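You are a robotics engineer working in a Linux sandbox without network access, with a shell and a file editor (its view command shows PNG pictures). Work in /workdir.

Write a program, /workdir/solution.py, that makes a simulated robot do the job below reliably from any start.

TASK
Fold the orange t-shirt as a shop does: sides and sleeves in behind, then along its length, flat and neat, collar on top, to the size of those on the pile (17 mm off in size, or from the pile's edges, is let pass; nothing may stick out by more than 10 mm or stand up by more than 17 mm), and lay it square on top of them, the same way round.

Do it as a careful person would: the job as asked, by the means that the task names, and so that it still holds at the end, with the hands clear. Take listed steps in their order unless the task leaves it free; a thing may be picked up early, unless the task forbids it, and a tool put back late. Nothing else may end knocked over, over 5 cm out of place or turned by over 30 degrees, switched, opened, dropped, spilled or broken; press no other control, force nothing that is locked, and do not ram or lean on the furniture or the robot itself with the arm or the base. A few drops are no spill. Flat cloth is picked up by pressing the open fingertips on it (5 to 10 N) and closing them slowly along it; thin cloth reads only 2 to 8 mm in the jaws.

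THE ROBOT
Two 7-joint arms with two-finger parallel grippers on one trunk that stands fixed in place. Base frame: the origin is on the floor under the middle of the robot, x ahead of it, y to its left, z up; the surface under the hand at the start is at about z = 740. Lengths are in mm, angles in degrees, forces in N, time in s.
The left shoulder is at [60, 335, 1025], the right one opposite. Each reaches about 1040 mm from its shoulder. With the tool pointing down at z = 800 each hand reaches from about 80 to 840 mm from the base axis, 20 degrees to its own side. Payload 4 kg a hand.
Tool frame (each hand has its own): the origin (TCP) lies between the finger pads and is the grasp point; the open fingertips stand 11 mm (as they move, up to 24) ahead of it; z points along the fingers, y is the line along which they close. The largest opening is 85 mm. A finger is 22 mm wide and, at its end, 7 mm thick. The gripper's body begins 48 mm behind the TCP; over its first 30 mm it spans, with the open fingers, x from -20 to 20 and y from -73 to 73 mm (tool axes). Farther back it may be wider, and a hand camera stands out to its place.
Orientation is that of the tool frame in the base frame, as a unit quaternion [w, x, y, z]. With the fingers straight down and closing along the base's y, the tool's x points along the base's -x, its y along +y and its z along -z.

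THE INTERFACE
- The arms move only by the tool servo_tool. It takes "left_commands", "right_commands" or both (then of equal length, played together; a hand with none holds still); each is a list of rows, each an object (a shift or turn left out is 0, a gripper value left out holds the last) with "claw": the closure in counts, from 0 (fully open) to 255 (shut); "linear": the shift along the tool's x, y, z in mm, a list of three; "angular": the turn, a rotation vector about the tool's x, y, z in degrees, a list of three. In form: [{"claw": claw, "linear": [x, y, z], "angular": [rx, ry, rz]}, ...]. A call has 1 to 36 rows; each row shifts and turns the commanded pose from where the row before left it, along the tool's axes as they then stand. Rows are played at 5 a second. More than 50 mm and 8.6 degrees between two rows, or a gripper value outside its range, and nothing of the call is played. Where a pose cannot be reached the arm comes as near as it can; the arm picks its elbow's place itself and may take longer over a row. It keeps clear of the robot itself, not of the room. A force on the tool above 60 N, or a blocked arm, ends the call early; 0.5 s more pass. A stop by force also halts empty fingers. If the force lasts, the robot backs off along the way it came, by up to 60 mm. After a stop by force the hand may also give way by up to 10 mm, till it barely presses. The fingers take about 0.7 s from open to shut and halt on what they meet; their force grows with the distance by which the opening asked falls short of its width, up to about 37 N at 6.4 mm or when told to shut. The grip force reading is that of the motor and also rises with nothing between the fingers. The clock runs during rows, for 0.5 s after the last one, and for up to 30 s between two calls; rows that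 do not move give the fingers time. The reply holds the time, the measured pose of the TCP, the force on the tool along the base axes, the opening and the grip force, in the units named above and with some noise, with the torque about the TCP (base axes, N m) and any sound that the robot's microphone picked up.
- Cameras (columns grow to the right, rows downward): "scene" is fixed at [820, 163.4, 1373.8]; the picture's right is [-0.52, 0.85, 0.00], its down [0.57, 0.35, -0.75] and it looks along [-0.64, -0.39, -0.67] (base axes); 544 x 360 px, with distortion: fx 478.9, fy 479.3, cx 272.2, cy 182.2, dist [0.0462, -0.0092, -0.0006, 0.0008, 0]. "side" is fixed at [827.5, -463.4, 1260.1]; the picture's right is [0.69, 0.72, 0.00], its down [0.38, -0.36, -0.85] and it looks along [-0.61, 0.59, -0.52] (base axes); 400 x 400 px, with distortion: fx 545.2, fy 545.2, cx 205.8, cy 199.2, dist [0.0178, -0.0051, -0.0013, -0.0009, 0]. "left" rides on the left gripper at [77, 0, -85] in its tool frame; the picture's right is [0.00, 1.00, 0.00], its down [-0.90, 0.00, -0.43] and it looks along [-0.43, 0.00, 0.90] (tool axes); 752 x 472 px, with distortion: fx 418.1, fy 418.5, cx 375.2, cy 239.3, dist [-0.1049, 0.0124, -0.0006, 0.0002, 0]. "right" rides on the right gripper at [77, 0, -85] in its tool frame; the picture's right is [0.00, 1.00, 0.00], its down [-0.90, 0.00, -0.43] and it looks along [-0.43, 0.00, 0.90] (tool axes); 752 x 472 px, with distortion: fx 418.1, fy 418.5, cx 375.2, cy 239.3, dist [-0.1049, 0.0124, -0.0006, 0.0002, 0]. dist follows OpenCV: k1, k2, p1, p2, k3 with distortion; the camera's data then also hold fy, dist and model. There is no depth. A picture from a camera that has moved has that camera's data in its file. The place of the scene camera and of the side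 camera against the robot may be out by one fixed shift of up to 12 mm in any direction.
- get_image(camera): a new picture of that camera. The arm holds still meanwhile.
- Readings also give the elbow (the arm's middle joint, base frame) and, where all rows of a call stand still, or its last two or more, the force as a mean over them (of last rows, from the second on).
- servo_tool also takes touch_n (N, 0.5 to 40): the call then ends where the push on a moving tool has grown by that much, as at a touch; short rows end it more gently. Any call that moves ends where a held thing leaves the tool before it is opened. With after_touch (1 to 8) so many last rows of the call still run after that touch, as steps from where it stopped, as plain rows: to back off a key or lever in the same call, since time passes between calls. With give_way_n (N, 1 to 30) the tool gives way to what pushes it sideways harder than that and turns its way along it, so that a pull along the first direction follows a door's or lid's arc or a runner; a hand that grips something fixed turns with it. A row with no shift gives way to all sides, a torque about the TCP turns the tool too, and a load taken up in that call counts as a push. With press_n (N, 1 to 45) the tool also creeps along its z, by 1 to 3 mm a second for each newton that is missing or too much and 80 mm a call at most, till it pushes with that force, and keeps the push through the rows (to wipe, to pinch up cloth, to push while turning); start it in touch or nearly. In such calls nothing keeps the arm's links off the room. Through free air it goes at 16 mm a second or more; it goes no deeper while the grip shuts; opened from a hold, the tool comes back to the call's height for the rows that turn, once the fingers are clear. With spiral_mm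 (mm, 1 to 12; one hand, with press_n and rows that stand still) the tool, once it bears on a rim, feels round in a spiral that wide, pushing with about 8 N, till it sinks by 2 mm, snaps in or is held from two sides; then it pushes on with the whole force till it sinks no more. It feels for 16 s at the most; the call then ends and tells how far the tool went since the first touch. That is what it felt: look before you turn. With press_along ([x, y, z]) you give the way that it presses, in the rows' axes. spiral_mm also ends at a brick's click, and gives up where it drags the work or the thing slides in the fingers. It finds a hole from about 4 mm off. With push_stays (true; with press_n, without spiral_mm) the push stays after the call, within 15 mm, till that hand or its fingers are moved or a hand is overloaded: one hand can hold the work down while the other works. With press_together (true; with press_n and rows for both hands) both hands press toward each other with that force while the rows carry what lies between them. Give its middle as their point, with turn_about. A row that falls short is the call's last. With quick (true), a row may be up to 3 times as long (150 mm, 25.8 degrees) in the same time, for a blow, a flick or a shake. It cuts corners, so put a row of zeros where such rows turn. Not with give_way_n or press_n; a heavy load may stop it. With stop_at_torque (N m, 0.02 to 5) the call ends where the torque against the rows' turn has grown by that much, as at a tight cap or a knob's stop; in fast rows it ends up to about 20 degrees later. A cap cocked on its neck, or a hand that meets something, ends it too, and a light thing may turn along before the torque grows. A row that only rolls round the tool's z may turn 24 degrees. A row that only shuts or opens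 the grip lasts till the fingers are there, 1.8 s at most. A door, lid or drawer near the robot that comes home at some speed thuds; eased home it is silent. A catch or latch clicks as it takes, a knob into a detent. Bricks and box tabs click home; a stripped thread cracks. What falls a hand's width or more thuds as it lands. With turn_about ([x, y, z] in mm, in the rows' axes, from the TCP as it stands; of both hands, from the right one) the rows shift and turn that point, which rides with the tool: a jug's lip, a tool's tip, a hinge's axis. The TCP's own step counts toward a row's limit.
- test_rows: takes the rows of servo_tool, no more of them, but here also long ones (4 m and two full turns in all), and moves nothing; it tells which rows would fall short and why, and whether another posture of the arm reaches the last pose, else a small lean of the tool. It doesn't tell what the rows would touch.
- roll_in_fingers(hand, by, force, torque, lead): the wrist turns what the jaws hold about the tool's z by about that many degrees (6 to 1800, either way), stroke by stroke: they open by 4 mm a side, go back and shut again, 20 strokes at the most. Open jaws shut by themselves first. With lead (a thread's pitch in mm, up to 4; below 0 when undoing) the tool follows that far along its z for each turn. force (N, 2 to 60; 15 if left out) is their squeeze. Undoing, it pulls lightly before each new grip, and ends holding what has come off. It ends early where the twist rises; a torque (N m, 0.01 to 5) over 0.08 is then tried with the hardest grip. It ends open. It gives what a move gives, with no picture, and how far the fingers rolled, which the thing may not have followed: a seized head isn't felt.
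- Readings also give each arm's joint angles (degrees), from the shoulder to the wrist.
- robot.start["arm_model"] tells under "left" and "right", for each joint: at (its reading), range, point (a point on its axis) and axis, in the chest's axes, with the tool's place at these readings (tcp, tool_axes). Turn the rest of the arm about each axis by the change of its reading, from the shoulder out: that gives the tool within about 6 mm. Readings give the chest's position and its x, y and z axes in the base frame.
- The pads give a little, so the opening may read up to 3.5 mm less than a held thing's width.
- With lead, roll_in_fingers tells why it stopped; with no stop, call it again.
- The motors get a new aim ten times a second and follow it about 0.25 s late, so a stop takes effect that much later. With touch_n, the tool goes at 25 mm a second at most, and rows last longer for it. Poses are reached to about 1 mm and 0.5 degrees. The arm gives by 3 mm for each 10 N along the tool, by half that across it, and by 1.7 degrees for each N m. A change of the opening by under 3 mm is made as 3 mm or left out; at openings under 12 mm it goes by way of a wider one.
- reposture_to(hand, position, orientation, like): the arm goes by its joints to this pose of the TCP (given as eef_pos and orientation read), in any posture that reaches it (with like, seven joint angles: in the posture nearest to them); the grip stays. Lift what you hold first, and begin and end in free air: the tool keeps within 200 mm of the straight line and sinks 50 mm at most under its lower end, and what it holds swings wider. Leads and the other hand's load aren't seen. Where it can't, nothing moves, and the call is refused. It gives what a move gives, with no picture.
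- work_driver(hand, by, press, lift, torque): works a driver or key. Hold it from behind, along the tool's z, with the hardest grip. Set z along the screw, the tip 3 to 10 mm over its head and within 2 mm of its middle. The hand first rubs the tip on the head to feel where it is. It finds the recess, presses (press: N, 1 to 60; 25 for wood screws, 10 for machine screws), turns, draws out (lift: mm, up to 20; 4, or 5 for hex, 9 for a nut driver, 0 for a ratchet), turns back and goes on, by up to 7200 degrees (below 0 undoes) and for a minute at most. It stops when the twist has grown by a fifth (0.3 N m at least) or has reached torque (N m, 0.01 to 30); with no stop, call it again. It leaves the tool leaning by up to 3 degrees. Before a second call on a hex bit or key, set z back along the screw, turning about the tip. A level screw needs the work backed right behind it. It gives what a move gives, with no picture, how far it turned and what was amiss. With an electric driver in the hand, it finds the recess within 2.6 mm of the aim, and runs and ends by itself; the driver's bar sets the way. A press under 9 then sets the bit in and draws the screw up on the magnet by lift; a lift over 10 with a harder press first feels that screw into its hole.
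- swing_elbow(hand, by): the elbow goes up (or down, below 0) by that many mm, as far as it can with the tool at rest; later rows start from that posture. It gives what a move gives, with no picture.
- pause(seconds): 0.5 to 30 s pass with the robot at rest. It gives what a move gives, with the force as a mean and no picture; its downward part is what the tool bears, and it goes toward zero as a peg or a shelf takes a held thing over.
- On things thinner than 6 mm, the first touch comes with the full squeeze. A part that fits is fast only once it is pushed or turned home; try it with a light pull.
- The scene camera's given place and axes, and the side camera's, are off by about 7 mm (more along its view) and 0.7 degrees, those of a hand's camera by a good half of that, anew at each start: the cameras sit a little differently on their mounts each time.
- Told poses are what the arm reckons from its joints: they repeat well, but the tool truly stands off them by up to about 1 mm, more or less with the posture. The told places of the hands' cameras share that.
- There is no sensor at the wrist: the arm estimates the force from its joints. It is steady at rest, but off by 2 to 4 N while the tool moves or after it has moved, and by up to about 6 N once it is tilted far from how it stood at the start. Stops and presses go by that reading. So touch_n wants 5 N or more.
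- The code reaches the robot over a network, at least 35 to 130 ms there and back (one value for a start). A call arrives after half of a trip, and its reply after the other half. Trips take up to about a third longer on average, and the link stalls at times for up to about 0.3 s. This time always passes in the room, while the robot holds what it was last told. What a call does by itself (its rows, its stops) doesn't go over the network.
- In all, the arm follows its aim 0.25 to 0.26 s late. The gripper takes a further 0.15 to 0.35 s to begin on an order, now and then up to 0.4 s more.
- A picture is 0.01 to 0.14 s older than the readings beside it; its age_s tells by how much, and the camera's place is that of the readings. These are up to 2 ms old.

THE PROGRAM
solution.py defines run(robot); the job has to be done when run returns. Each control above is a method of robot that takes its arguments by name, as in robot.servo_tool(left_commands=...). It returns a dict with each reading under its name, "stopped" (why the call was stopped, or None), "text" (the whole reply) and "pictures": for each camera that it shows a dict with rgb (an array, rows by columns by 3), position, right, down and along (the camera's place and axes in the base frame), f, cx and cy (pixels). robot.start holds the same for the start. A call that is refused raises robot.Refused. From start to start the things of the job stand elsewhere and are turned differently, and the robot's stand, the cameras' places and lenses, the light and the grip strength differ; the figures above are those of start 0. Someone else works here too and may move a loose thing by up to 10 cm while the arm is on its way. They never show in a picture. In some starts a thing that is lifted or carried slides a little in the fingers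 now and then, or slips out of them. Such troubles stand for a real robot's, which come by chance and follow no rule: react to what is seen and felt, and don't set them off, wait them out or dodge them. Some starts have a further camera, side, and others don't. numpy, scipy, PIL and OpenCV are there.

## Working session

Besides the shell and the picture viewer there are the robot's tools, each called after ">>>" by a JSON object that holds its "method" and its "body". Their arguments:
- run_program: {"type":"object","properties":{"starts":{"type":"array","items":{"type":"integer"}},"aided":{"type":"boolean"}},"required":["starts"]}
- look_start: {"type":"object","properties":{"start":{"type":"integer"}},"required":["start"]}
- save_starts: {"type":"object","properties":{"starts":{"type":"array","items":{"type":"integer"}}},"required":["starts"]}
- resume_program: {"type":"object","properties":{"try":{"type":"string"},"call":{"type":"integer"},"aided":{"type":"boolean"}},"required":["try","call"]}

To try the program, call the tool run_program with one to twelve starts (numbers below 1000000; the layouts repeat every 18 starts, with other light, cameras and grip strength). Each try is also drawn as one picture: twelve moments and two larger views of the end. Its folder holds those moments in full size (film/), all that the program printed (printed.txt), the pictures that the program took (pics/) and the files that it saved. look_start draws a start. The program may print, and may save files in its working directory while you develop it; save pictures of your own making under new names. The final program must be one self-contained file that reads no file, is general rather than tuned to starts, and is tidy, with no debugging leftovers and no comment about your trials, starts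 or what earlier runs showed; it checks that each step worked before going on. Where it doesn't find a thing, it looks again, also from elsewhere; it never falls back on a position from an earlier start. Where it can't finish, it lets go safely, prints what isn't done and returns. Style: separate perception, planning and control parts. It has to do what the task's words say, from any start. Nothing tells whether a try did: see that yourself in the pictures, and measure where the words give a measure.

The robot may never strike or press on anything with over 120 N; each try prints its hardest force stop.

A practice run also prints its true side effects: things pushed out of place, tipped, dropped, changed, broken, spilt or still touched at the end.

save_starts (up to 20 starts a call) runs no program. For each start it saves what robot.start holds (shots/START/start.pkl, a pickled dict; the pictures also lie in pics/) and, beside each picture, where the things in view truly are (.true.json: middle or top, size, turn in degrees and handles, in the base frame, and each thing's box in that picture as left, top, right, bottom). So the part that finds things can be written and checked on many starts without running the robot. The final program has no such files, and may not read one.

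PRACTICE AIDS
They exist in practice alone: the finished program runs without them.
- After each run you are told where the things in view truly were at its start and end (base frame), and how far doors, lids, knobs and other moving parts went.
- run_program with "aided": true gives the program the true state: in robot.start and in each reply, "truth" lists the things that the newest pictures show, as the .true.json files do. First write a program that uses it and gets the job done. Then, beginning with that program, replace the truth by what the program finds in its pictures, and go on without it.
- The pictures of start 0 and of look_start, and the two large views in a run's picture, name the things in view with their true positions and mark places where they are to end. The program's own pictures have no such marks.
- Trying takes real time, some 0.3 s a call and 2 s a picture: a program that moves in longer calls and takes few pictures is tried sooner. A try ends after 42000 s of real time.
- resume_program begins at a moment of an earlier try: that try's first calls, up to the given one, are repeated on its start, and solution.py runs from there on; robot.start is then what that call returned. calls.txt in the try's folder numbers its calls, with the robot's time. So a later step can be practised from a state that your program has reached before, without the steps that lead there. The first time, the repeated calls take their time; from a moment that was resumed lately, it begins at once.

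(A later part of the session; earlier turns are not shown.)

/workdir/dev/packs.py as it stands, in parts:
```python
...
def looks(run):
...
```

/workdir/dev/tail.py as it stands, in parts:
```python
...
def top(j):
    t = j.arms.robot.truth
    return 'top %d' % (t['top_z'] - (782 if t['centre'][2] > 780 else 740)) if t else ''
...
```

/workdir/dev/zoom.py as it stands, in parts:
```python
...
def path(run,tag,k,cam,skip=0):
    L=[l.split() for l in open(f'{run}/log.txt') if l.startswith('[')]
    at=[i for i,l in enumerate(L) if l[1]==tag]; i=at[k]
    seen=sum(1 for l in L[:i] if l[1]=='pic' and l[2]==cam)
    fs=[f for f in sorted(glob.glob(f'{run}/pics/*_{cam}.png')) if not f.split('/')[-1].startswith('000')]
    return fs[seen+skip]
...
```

>>> {"method": "run_program", "body": {"starts": [37,38,39,41,42,44,45,46,50,52,54,49], "aided": true}}

```text
start 37: the program ran to its end; ended at 245 s after 139 calls; force stops 0; side effects: none; picture: runs/013_start37/film.png
truly, at the start (base frame, mm): orange t-shirt middle [452.0, 63.0, 742.0], its own corners (two of the hem, then the upper outer ends) [[229.0, -115.0, 742.0], [212.0, 218.0, 742.0], [554.0, 321.0, 743.0], [580.0, -183.0, 743.0]], the middle of its top edge [655.0, 74.0, 742.0], 100% lying open; folded blue t-shirt middle [451.0, -435.0, 771.0], turned -117.0 degrees; folded teal t-shirt middle [460.0, -431.0, 750.0], turned -119.0 degrees
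truly, at the end (base frame, mm): orange t-shirt middle [439.0, -435.0, 795.0], its own corners (two of the hem, then the upper outer ends) [[502.0, -452.0, 790.0], [490.0, -493.0, 791.0], [467.0, -471.0, 789.0], [456.0, -504.0, 795.0]], the middle of its top edge [533.0, -484.0, 783.0], 26% lying open; folded blue t-shirt middle [451.0, -435.0, 771.0], turned -117.0 degrees; folded teal t-shirt middle [460.0, -431.0, 750.0], turned -119.0 degrees
STOP 13 measure_pile stopped in row 24 (right hand): the force on the tool changed by as mu
FOLDS [271.  -18.1] 3.7 -1 [75.1 98.8]
FOLDS [268.1 -17. ] 4.2 -1 1 [74.4 99.5] [89.5 87. ]
FORCED SLIP lay_over left 0.0
Setback: the cloth slipped out of a hand.
PACK [488.5  -1.7] -178.6  440 x 180 top 23
FOLDS [264.3 -10.7] 2.0 -1 1 [81.4 92.5] [87.8 88.9]
PACK [343.7  -2.8] -177.2  224 x 178 top 36
PACK [470.3  39.9] 1.3  233 x 179 top 38
PACK [-5.  -4.9] -2.9  223 x 184 top 36
PACK [-2.  -6.6] -3.6  230 x 186 top 30
MAP med 27 max 33 at [-45.8  19.4]
The shirt measures 230 x 186 mm, the pile 221 x 180 mm; its edges are up to 13 mm off and it stands up by 6 mm.
The folded shirt lies on the pile.
i1.00 i1.00 i1.00 i0.95 i1.00 i0.74 l0.00 l0.32 a0.00

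start 38: the program ran to its end; ended at 102 s after 60 calls; force stops 0; side effects: none; picture: runs/013_start38/film.png
truly, at the start (base frame, mm): orange t-shirt middle [502.0, 16.0, 742.0], its own corners (two of the hem, then the upper outer ends) [[252.0, -121.0, 742.0], [292.0, 209.0, 742.0], [646.0, 253.0, 743.0], [586.0, -248.0, 743.0]], the middle of its top edge [703.0, -8.0, 742.0], 100% lying open; glazed planter middle [835.0, 540.0, 825.0], turned -90.0 degrees
truly, at the end (base frame, mm): orange t-shirt middle [512.0, 10.0, 751.0], its own corners (two of the hem, then the upper outer ends) [[293.0, -23.0, 751.0], [297.0, 4.0, 755.0], [609.0, -41.0, 763.0], [619.0, 59.0, 766.0]], the middle of its top edge [658.0, 53.0, 742.0], 43% lying open; folded blue t-shirt middle [385.0, -452.0, 771.0], turned -64.0 degrees; folded teal t-shirt middle [392.0, -446.0, 750.0], turned -67.0 degrees
STOP 14 measure_pile stopped in row 23 (right hand): the force on the tool changed by as mu
FOLDS [285.    3.6] -1.4 -1 [92.8 83.8]
FOLDS [280.7  -6.4] 0.9 -1 1 [87.1 86.5] [79.1 95.4]
FORCED SLIP lay_over right 0.0
Setback: the cloth slipped out of a hand.
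PACK [486.    5.6] -174.0  405 x 176 top 43
Stopped: the shirt lies rumpled. Not done: folding the shirt along its length; turning it the way of the pile; laying it on the pile; making it flat and square.
i1.00 i1.00 i1.00

start 39: the program ran to its end; ended at 260 s after 132 calls; force stops 0; side effects: none; picture: runs/013_start39/film.png
truly, at the start (base frame, mm): orange t-shirt middle [530.0, 59.0, 742.0], its own corners (two of the hem, then the upper outer ends) [[379.0, -183.0, 742.0], [252.0, 125.0, 742.0], [540.0, 336.0, 743.0], [732.0, -131.0, 743.0]], the middle of its top edge [717.0, 136.0, 742.0], 100% lying open; folded blue t-shirt middle [403.0, -472.0, 771.0], turned -95.0 degrees; folded teal t-shirt middle [413.0, -474.0, 750.0], turned -98.0 degrees
truly, at the end (base frame, mm): orange t-shirt middle [394.0, -461.0, 794.0], its own corners (two of the hem, then the upper outer ends) [[493.0, -326.0, 742.0], [466.0, -519.0, 792.0], [413.0, -444.0, 787.0], [408.0, -417.0, 786.0]], the middle of its top edge [475.0, -481.0, 783.0], 29% lying open; folded blue t-shirt middle [403.0, -472.0, 771.0], turned -95.0 degrees; folded teal t-shirt middle [413.0, -474.0, 750.0], turned -98.0 degrees
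STOP 13 measure_pile stopped in row 24 (right hand): the force on the tool changed by as mu
Setback: an arm did not get where it was sent.
FOLDS [316.7 -30.3] 22.6
FOLDS [284.3 -10.3] 2.0 -1 [68.8 93.9]
FOLDS [280.4  -5.8] 1.4 -1 1 [73.3 92.3] [93.8 94.5]
PACK [356.6  10.8] -177.8  233 x 182 top 33
PACK [477.6  51.6] 2.8  235 x 186 top 36
FORCED SLIP carry left 0.0
Setback: the cloth slipped out of a hand.
PACK [477.3  63.8] 6.6  216 x 221 top 64
PACK [ 3.5 10.1] 15.1  227 x 256 top 52
Stopped: the folded shirt has come undone. Not done: laying it on the pile; making it flat and square.
i1.00 i1.00 i1.00 i0.84 i0.82 l0.00 l0.00 i0.85 l0.00 l0.12 a0.00

start 41: the program ran to its end; ended at 239 s after 123 calls; force stops 0; side effects: none; picture: runs/013_start41/film.png
truly, at the start (base frame, mm): orange t-shirt middle [506.0, 164.0, 742.0], its own corners (two of the hem, then the upper outer ends) [[248.0, 43.0, 742.0], [309.0, 370.0, 742.0], [664.0, 391.0, 742.0], [572.0, -105.0, 743.0]], the middle of its top edge [705.0, 127.0, 742.0], 100% lying open; folded blue t-shirt middle [484.0, -319.0, 771.0], turned -89.0 degrees; folded teal t-shirt middle [494.0, -316.0, 750.0], turned -92.0 degrees
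truly, at the end (base frame, mm): orange t-shirt middle [467.0, -283.0, 796.0], its own corners (two of the hem, then the upper outer ends) [[537.0, -269.0, 787.0], [392.0, -187.0, 742.0], [473.0, -332.0, 783.0], [505.0, -261.0, 783.0]], the middle of its top edge [555.0, -305.0, 783.0], 26% lying open; folded blue t-shirt middle [484.0, -319.0, 771.0], turned -89.0 degrees; folded teal t-shirt middle [494.0, -316.0, 750.0], turned -92.0 degrees
STOP 13 measure_pile stopped in row 23 (right hand): the force on the tool changed by as mu
FOLDS [284.1   5.4] -0.6 -1 [89.4 92.1]
FOLDS [279.2   1.3] 1.1 -1 1 [91.2 93.2] [81. 89.]
PACK [354.1   0.3] -177.1  230 x 186 top 35
PACK [472.5  39.5] 4.9  227 x 183 top 37
FORCED SLIP carry right 0.0
Setback: the cloth slipped out of a hand.
PACK [467.8  25.1] 4.0  237 x 204 top 43
PACK [-12.2  26.3] -27.6  245 x 224 top 52
Stopped: the folded shirt has come undone. Not done: laying it on the pile; making it flat and square.
i1.00 i1.00 i1.00 i0.97 i0.71 l0.00 l0.00 i0.87 l0.00 l0.00 a0.00

start 42: the program ran to its end; ended at 250 s after 133 calls; force stops 0; side effects: none; picture: runs/013_start42/film.png
truly, at the start (base frame, mm): orange t-shirt middle [526.0, 97.0, 742.0], its own corners (two of the hem, then the upper outer ends) [[315.0, -95.0, 742.0], [277.0, 236.0, 742.0], [612.0, 360.0, 743.0], [669.0, -141.0, 743.0]], the middle of its top edge [728.0, 120.0, 742.0], 100% lying open; folded blue t-shirt middle [435.0, -431.0, 771.0], turned -90.0 degrees; folded teal t-shirt middle [445.0, -429.0, 750.0], turned -93.0 degrees
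truly, at the end (base frame, mm): orange t-shirt middle [421.0, -432.0, 793.0], its own corners (two of the hem, then the upper outer ends) [[504.0, -406.0, 791.0], [501.0, -456.0, 790.0], [465.0, -393.0, 790.0], [452.0, -485.0, 799.0]], the middle of its top edge [532.0, -419.0, 783.0], 27% lying open; folded blue t-shirt middle [435.0, -431.0, 771.0], turned -90.0 degrees; folded teal t-shirt middle [445.0, -429.0, 750.0], turned -93.0 degrees
STOP 13 measure_pile stopped in row 24 (right hand): the force on the tool changed by as mu
FOLDS [289.7   7.6] -1.5 -1 [92.5 83.2]
FORCED SLIP lay_over right 0.0
Setback: the cloth slipped out of a hand.
FOLDS [288.2   6.7] -1.4 -1 [92.3 80.5]
FOLDS [285.5   0.3] 0.2 -1 1 [88.4 83.8] [89.7 99.9]
PACK [359.3   6. ] -175.5  229 x 186 top 36
PACK [471.3  52.2] 2.5  229 x 185 top 36
PACK [-2.8 -1.1] -0.4  233 x 198 top 34
PACK [-2.   0.2] 0.4  235 x 198 top 30
MAP med 25 max 34 at [ -4.9 -61.6]
The shirt measures 235 x 198 mm, the pile 222 x 182 mm; its edges are up to 9 mm off and it stands up by 9 mm.
The folded shirt lies on the pile.
i1.00 i1.00 i0.98 i1.00 i1.00 i0.86 l0.00 l0.01 a0.00

start 44: the program ran to its end; ended at 389 s after 207 calls; force stops 0; side effects: none; picture: runs/013_start44/film.png
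truly, at the start (base frame, mm): orange t-shirt middle [515.0, 81.0, 742.0], its own corners (two of the hem, then the upper outer ends) [[281.0, -81.0, 742.0], [286.0, 251.0, 742.0], [634.0, 331.0, 743.0], [626.0, -173.0, 743.0]], the middle of its top edge [718.0, 78.0, 742.0], 100% lying open; folded blue t-shirt middle [425.0, -359.0, 771.0], turned -91.0 degrees; folded teal t-shirt middle [435.0, -357.0, 750.0], turned -94.0 degrees
truly, at the end (base frame, mm): orange t-shirt middle [413.0, -359.0, 794.0], its own corners (two of the hem, then the upper outer ends) [[493.0, -326.0, 791.0], [488.0, -377.0, 791.0], [459.0, -350.0, 786.0], [450.0, -412.0, 796.0]], the middle of its top edge [526.0, -352.0, 783.0], 26% lying open; folded blue t-shirt middle [425.0, -359.0, 771.0], turned -91.0 degrees; folded teal t-shirt middle [435.0, -357.0, 750.0], turned -94.0 degrees
STOP 17 measure_pile stopped in row 24 (right hand): the force on the tool changed by as mu
FOLDS [287.2   6.5] -1.0 -1 [83.7 85.2]
FOLDS [285.5   7.2] -0.5 -1 1 [84.8 85.5] [89.7 96.6]
PACK [361.   14.7] -179.0  230 x 183 top 36
PACK [469.8  51.7] 5.8  227 x 181 top 37
Setback: a hand missed the lower half of the folded shirt.
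PACK [473.3  53.6] 6.1  228 x 181 top 36
Setback: a hand missed the lower half of the folded shirt.
PACK [474.1  56.3] 5.8  230 x 185 top 37
PACK [-3.5 -0.4] 1.3  228 x 188 top 38
PACK [-1.6 -0.7] 1.8  232 x 188 top 30
MAP med 27 max 53 at [-87.5   2.2]
PACK [-1.8 -0.7] 1.6  232 x 188 top 30
MAP med 28 max 51 at [-89.1   3.6]
PACK [-2.5 -0.5] 1.7  232 x 188 top 30
MAP med 28 max 35 at [-81.7 -72.8]
The shirt measures 232 x 188 mm, the pile 222 x 181 mm; its edges are up to 8 mm off and it stands up by 7 mm.
The folded shirt lies on the pile.
i0.98 i1.00 i1.00 i0.94 i0.74 l0.00 l0.51 i0.68 l0.00 l0.67 i0.60 l0.00 l0.01 a0.00

start 45: the program ran to its end; ended at 224 s after 119 calls; force stops 0; side effects: none; picture: runs/013_start45/film.png
truly, at the start (base frame, mm): orange t-shirt middle [509.0, 61.0, 742.0], its own corners (two of the hem, then the upper outer ends) [[329.0, -160.0, 742.0], [242.0, 161.0, 742.0], [553.0, 334.0, 743.0], [685.0, -153.0, 743.0]], the middle of its top edge [705.0, 113.0, 742.0], 100% lying open; folded blue t-shirt middle [493.0, -341.0, 771.0], turned -94.0 degrees; folded teal t-shirt middle [503.0, -342.0, 750.0], turned -97.0 degrees; glazed planter middle [835.0, 540.0, 825.0], turned -90.0 degrees
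truly, at the end (base frame, mm): orange t-shirt middle [481.0, -340.0, 793.0], its own corners (two of the hem, then the upper outer ends) [[556.0, -324.0, 791.0], [554.0, -362.0, 790.0], [525.0, -314.0, 790.0], [522.0, -390.0, 797.0]], the middle of its top edge [592.0, -348.0, 783.0], 27% lying open; folded blue t-shirt middle [493.0, -341.0, 771.0], turned -94.0 degrees; folded teal t-shirt middle [503.0, -342.0, 750.0], turned -96.0 degrees
STOP 16 measure_pile stopped in row 23 (right hand): the force on the tool changed by as mu
FOLDS [284.1  -1.4] 0.9 -1 [86.3 92.6]
FOLDS [279.6  -5.3] 2.6 -1 1 [86.8 94. ] [85.4 88.7]
PACK [357.6  -1.8] -178.0  237 x 182 top 33
PACK [470.6  38.2] 3.9  236 x 181 top 36
PACK [-2.8 -1.2] 1.5  230 x 189 top 33
PACK [-0.8 -0.7] 1.7  233 x 188 top 32
MAP med 24 max 34 at [-103.1  -32.6]
The shirt measures 233 x 188 mm, the pile 222 x 180 mm; its edges are up to 7 mm off and it stands up by 10 mm.
The folded shirt lies on the pile.
i1.00 i1.00 i1.00 i1.00 i0.78 l0.00 l0.00 a0.00

start 46: the program ran to its end; ended at 220 s after 119 calls; force stops 0; side effects: none; picture: runs/013_start46/film.png
truly, at the start (base frame, mm): orange t-shirt middle [548.0, 72.0, 742.0], its own corners (two of the hem, then the upper outer ends) [[323.0, -103.0, 742.0], [310.0, 230.0, 742.0], [653.0, 329.0, 743.0], [673.0, -176.0, 743.0]], the middle of its top edge [751.0, 80.0, 742.0], 100% lying open; folded blue t-shirt middle [570.0, -417.0, 771.0], turned -61.0 degrees; folded teal t-shirt middle [576.0, -412.0, 750.0], turned -64.0 degrees
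truly, at the end (base frame, mm): orange t-shirt middle [563.0, -422.0, 795.0], its own corners (two of the hem, then the upper outer ends) [[623.0, -360.0, 794.0], [632.0, -394.0, 796.0], [607.0, -451.0, 797.0], [613.0, -439.0, 802.0]], the middle of its top edge [650.0, -363.0, 783.0], 25% lying open; folded blue t-shirt middle [570.0, -417.0, 771.0], turned -61.0 degrees; folded teal t-shirt middle [576.0, -412.0, 750.0], turned -64.0 degrees
STOP 15 measure_pile stopped in row 23 (right hand): the force on the tool changed by as mu
FOLDS [307.7   9.1] -1.3 -1 [93.3 89.1]
FOLDS [302.5   0.3] 0.6 -1 1 [90.4 90.5] [79.2 93.2]
PACK [387.3  -1.7] -178.8  221 x 180 top 36
PACK [467.5  34.8] 5.2  234 x 181 top 38
PACK [-0.5  0.6] 1.1  227 x 187 top 36
PACK [2.  1.2] 1.9  231 x 186 top 35
MAP med 28 max 39 at [  4.3 -45. ]
The shirt measures 231 x 186 mm, the pile 220 x 179 mm; its edges are up to 9 mm off and it stands up by 11 mm.
The folded shirt lies on the pile.
i1.00 i1.00 i1.00 i1.00 i0.67 l0.00 l0.19 a0.00

start 50: the program ran to its end; ended at 220 s after 117 calls; force stops 0; side effects: none; picture: runs/013_start50/film.png
truly, at the start (base frame, mm): orange t-shirt middle [515.0, 130.0, 742.0], its own corners (two of the hem, then the upper outer ends) [[323.0, -81.0, 742.0], [254.0, 245.0, 742.0], [575.0, 401.0, 743.0], [680.0, -93.0, 743.0]], the middle of its top edge [713.0, 172.0, 742.0], 100% lying open; folded blue t-shirt middle [414.0, -329.0, 771.0], turned -93.0 degrees; folded teal t-shirt middle [424.0, -329.0, 750.0], turned -96.0 degrees
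truly, at the end (base frame, mm): orange t-shirt middle [403.0, -327.0, 793.0], its own corners (two of the hem, then the upper outer ends) [[483.0, -316.0, 792.0], [476.0, -341.0, 790.0], [444.0, -281.0, 793.0], [431.0, -369.0, 795.0]], the middle of its top edge [509.0, -332.0, 783.0], 26% lying open; folded blue t-shirt middle [414.0, -329.0, 771.0], turned -93.0 degrees; folded teal t-shirt middle [424.0, -329.0, 750.0], turned -96.0 degrees
STOP 14 measure_pile stopped in row 22 (right hand): the force on the tool changed by as mu
FOLDS [287.7   2.4] -0.2 -1 [93.  88.1]
FOLDS [284.5   4.1] 0.2 -1 1 [94.7 89. ] [78.1 92.2]
PACK [363.2  -1.4] -177.2  228 x 188 top 32
PACK [468.   35.7] 4.6  236 x 179 top 36
PACK [-2.6 -2.4] -1.4  222 x 188 top 34
PACK [ 0.3 -0.9] -1.3  226 x 188 top 30
MAP med 22 max 30 at [-57.5 -53.5]
The shirt measures 226 x 188 mm, the pile 222 x 181 mm; its edges are up to 6 mm off and it stands up by 8 mm.
The folded shirt lies on the pile.
i1.00 i1.00 i1.00 i0.96 i0.62 l0.00 l0.00 a0.00

start 52: the program ran to its end; ended at 231 s after 119 calls; force stops 0; side effects: none; picture: runs/013_start52/film.png
truly, at the start (base frame, mm): orange t-shirt middle [545.0, 121.0, 742.0], its own corners (two of the hem, then the upper outer ends) [[324.0, -58.0, 742.0], [304.0, 274.0, 742.0], [642.0, 379.0, 743.0], [675.0, -123.0, 743.0]], the middle of its top edge [747.0, 134.0, 742.0], 100% lying open; folded blue t-shirt middle [545.0, -359.0, 771.0], turned -112.0 degrees; folded teal t-shirt middle [555.0, -355.0, 750.0], turned -114.0 degrees; glazed planter middle [885.0, 590.0, 825.0], turned -90.0 degrees
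truly, at the end (base frame, mm): orange t-shirt middle [536.0, -357.0, 794.0], its own corners (two of the hem, then the upper outer ends) [[613.0, -368.0, 796.0], [589.0, -411.0, 792.0], [562.0, -409.0, 790.0], [556.0, -417.0, 799.0]], the middle of its top edge [639.0, -392.0, 783.0], 27% lying open; folded blue t-shirt middle [546.0, -358.0, 771.0], turned -112.0 degrees; folded teal t-shirt middle [555.0, -355.0, 750.0], turned -114.0 degrees
STOP 15 measure_pile stopped in row 24 (right hand): the force on the tool changed by as mu
FOLDS [298.2   5.2] -0.4 -1 [79.7 88.8]
FOLDS [293.1  -0. ] 1.4 -1 1 [78.7 90.1] [90.9 94.3]
PACK [361.4   9.6] -176.8  236 x 184 top 36
PACK [465.2  55.5] 7.1  235 x 183 top 38
PACK [-2.4 -2.9] 0.4  227 x 192 top 35
PACK [ 1.  -1.3] 0.5  232 x 192 top 30
MAP med 27 max 33 at [-29.1  74.8]
The shirt measures 232 x 192 mm, the pile 223 x 181 mm; its edges are up to 6 mm off and it stands up by 6 mm.
The folded shirt lies on the pile.
i1.00 i1.00 i1.00 i0.91 i0.63 l0.00 l0.11 a0.00

start 54: the program ran to its end; ended at 252 s after 120 calls; force stops 0; side effects: none; picture: runs/013_start54/film.png
truly, at the start (base frame, mm): orange t-shirt middle [488.0, -122.0, 742.0], its own corners (two of the hem, then the upper outer ends) [[292.0, -329.0, 742.0], [229.0, -2.0, 742.0], [553.0, 148.0, 743.0], [648.0, -348.0, 743.0]], the middle of its top edge [687.0, -83.0, 742.0], 100% lying open; folded blue t-shirt middle [442.0, -524.0, 771.0], turned -120.0 degrees; folded teal t-shirt middle [450.0, -521.0, 750.0], turned -123.0 degrees
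truly, at the end (base frame, mm): orange t-shirt middle [431.0, -522.0, 795.0], its own corners (two of the hem, then the upper outer ends) [[506.0, -559.0, 797.0], [495.0, -573.0, 791.0], [479.0, -502.0, 806.0], [464.0, -486.0, 798.0]], the middle of its top edge [527.0, -574.0, 785.0], 25% lying open; folded blue t-shirt middle [442.0, -523.0, 771.0], turned -121.0 degrees; folded teal t-shirt middle [450.0, -521.0, 750.0], turned -123.0 degrees; glazed planter middle [835.0, 390.0, 825.0], turned -90.0 degrees
STOP 15 measure_pile stopped in row 23 (right hand): the force on the tool changed by as mu
FOLDS [286.4  -5.9] 0.7 1 [90.2 91.5]
FOLDS [283.4  -3.9] -0.6 1 -1 [89.7 93.5] [78.  86.3]
PACK [361.3   2.4] 178.8  228 x 180 top 39
PACK [469.   38.6] 6.4  226 x 177 top 39
PACK [-2.4 -9.2] 0.4  220 x 179 top 39
PACK [ 1.7 -8.4] -0.1  226 x 174 top 36
MAP med 30 max 39 at [17.7 28.6]
The shirt measures 226 x 174 mm, the pile 221 x 180 mm; its edges are up to 12 mm off and it stands up by 9 mm.
The folded shirt lies on the pile.
i1.00 i1.00 i1.00 i0.92 i0.89 l0.00 l0.00 a0.00

start 49: the program ran to its end; ended at 227 s after 117 calls; force stops 0; side effects: none; picture: runs/013_start49/film.png
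truly, at the start (base frame, mm): orange t-shirt middle [527.0, 83.0, 742.0], its own corners (two of the hem, then the upper outer ends) [[272.0, -44.0, 742.0], [325.0, 285.0, 742.0], [680.0, 314.0, 743.0], [600.0, -184.0, 743.0]], the middle of its top edge [727.0, 51.0, 742.0], 100% lying open; folded blue t-shirt middle [537.0, -481.0, 771.0], turned -61.0 degrees; folded teal t-shirt middle [543.0, -477.0, 750.0], turned -64.0 degrees
truly, at the end (base frame, mm): orange t-shirt middle [527.0, -486.0, 794.0], its own corners (two of the hem, then the upper outer ends) [[584.0, -431.0, 792.0], [606.0, -477.0, 790.0], [562.0, -487.0, 786.0], [581.0, -512.0, 795.0]], the middle of its top edge [627.0, -431.0, 783.0], 27% lying open; folded blue t-shirt middle [537.0, -481.0, 771.0], turned -61.0 degrees; folded teal t-shirt middle [543.0, -477.0, 750.0], turned -64.0 degrees
STOP 13 measure_pile stopped in row 24 (right hand): the force on the tool changed by as mu
FOLDS [285.2   5.2] -0.7 -1 [81.4 87. ]
FOLDS [281.2  -3.7] 1.6 -1 1 [79.5 87.1] [93.2 96.1]
PACK [355.8   9.3] -177.2  230 x 183 top 36
PACK [469.8  49.2] 3.8  233 x 182 top 38
PACK [-1.1  0.6] -3.3  232 x 189 top 35
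PACK [ 0.9 -0.1] -2.6  235 x 191 top 31
MAP med 28 max 34 at [-96.3 -39.9]
The shirt measures 235 x 191 mm, the pile 221 x 182 mm; its edges are up to 8 mm off and it stands up by 6 mm.
The folded shirt lies on the pile.
i1.00 i1.00 i1.00 i1.00 i0.75 l0.00 l0.00 a0.00
```

```bash
cd /workdir; cat > dev/grid.py <<'E'
"""grid.py RUN cols 'start:index,...' [px/mm]: chosen top views"""
import sys; sys.path.insert(0,'/workdir/dev'); import packs, numpy as np, cv2
ims=[]; k=float(sys.argv[4]) if len(sys.argv)>4 else 1
for w in sys.argv[3].split(','):
    s,i=w.split(':'); L,m=packs.looks(f'/workdir/runs/{sys.argv[1]}_start{s}'); ims.append(packs.top(*L[int(i)],k,m['right']))
c=int(sys.argv[2]); ims+=[np.zeros_like(ims[0])]*(-len(ims)%c)
cv2.imwrite('/workdir/view/a.png',np.vstack([np.hstack(ims[r:r+c]) for r in range(0,len(ims),c)]))
E
python3 dev/grid.py 013 7 44:0,45:0,46:0,50:0,52:0,54:0,49:0,44:-1,45:-1,46:-1,50:-1,52:-1,54:-1,49:-1,37:-1,42:-1,54:2,39:2,39:3,41:2,41:3 0.95; grep -v "TRUTH" runs/013_start39/log.txt | grep -A22 -m1 " approach" | cut -c1-260
```

```text
[17] approach t=26.8 real=65 rows=17 stop=None
      left [ 405.5 -130.6  902.7] yaw 201 lean [ 0.9 -0.9] F [-1.5, 0.2, 0.7] w 40.0 g 0.1 [49, 43, -8, 66, 5, 73, -78]
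      right [ 711.1 -132.5  892.1] yaw -158 lean [ 0.3 -1. ] F [0.2, 0.2, -0.7] w 39.7 g 0.1 [12, 61, -17, 30, 14, 89, 1]
      TEXT left hand out of reach, approached as far as the arm can: row 14 (row 14: the arm would meet the other arm; short by 38.0 mm and 1.0 degrees)
      TEXT the right forearm leant on something, up to 5 N
[18] approach t=27.6 real=67 rows=4 stop=None
      left [ 405.7 -131.9  901.3] yaw 201 lean [ 0.9 -0.9] F [-0.4, -0.4, -0.1] w 40.0 g 0.0 [49, 43, -8, 65, 5, 73, -78]
      right [ 711.4 -134.2  890.9] yaw -158 lean [ 0.3 -1. ] F [-1.7, -0.2, 1.6] w 39.7 g 0.0 [12, 62, -17, 31, 14, 89, 2]
      TEXT left hand out of reach, approached as far as the arm can: row 1 (row 1: the arm would meet the other arm; short by 37.0 mm and 1.0 degrees)
[19] approach t=28.3 real=69 rows=4 stop=None
      left [ 405.8 -131.9  901.5] yaw 201 lean [ 0.9 -0.9] F [-0.3, -0.6, -0.2] w 40.0 g 0.1 [49, 43, -8, 65, 5, 73, -78]
      right [ 710.9 -133.   892.5] yaw -158 lean [ 0.2 -1. ] F [-0.9, -2.1, 0.7] w 39.7 g 0.0 [12, 61, -17, 31, 14, 89, 1]
      TEXT left hand out of reach, approached as far as the arm can: row 1 (row 1: the arm would meet the other arm; short by 37.0 mm and 1.0 degrees)
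[20] put_down t=32.2 real=75 rows=6 stop=None
      left [ 405.7 -130.3  960.2] yaw 201 lean [ 0.9 -0.9] F [1.3, 0.0, 1.3] w 44.8 g 0.0 [39, 44, -31, 58, 21, 84, -87]
      right [ 711.6 -133.2  951.6] yaw -158 lean [ 0.3 -1. ] F [1.3, 0.5, 0.5] w 44.8 g 0.1 [13, 64, -25, 15, 22, 103, 2]
[21] look t=34.1 real=79 rows=3 stop=None
      left [419.4  -1.  980.2] yaw 180 lean [-0. -0.] F [-1.4, -0.8, 1.7] w 44.8 g 0.0 [19, 32, -40, 79, 20, 76, -60]
      right [ 711.5 -133.   951.2] yaw -158 lean [ 0.3 -1. ] F [1.7, -0.4, -0.2] w 44.8 g 0.0 [14, 64, -25, 15, 22, 103, 2]
[22] untwist t=38.2 real=85  stop=None
      left [ 480.3  399.2 1050.2] yaw 180 lean [-0.2  0. ] F [0.2, -0.2, 0.1] w 44.8 g 0.1 [-16, 16, -9, 82, 3, 81, 7]
      right [ 711.5 -132.9  951.3] yaw -158 lean [ 0.3 -1. ] F [0.6, -0.7, 0.4] w 44.8 g 0.2 [14, 64, -25, 15, 22, 103, 2]
[23] look t=41.0 real=92 rows=9 stop=None
```

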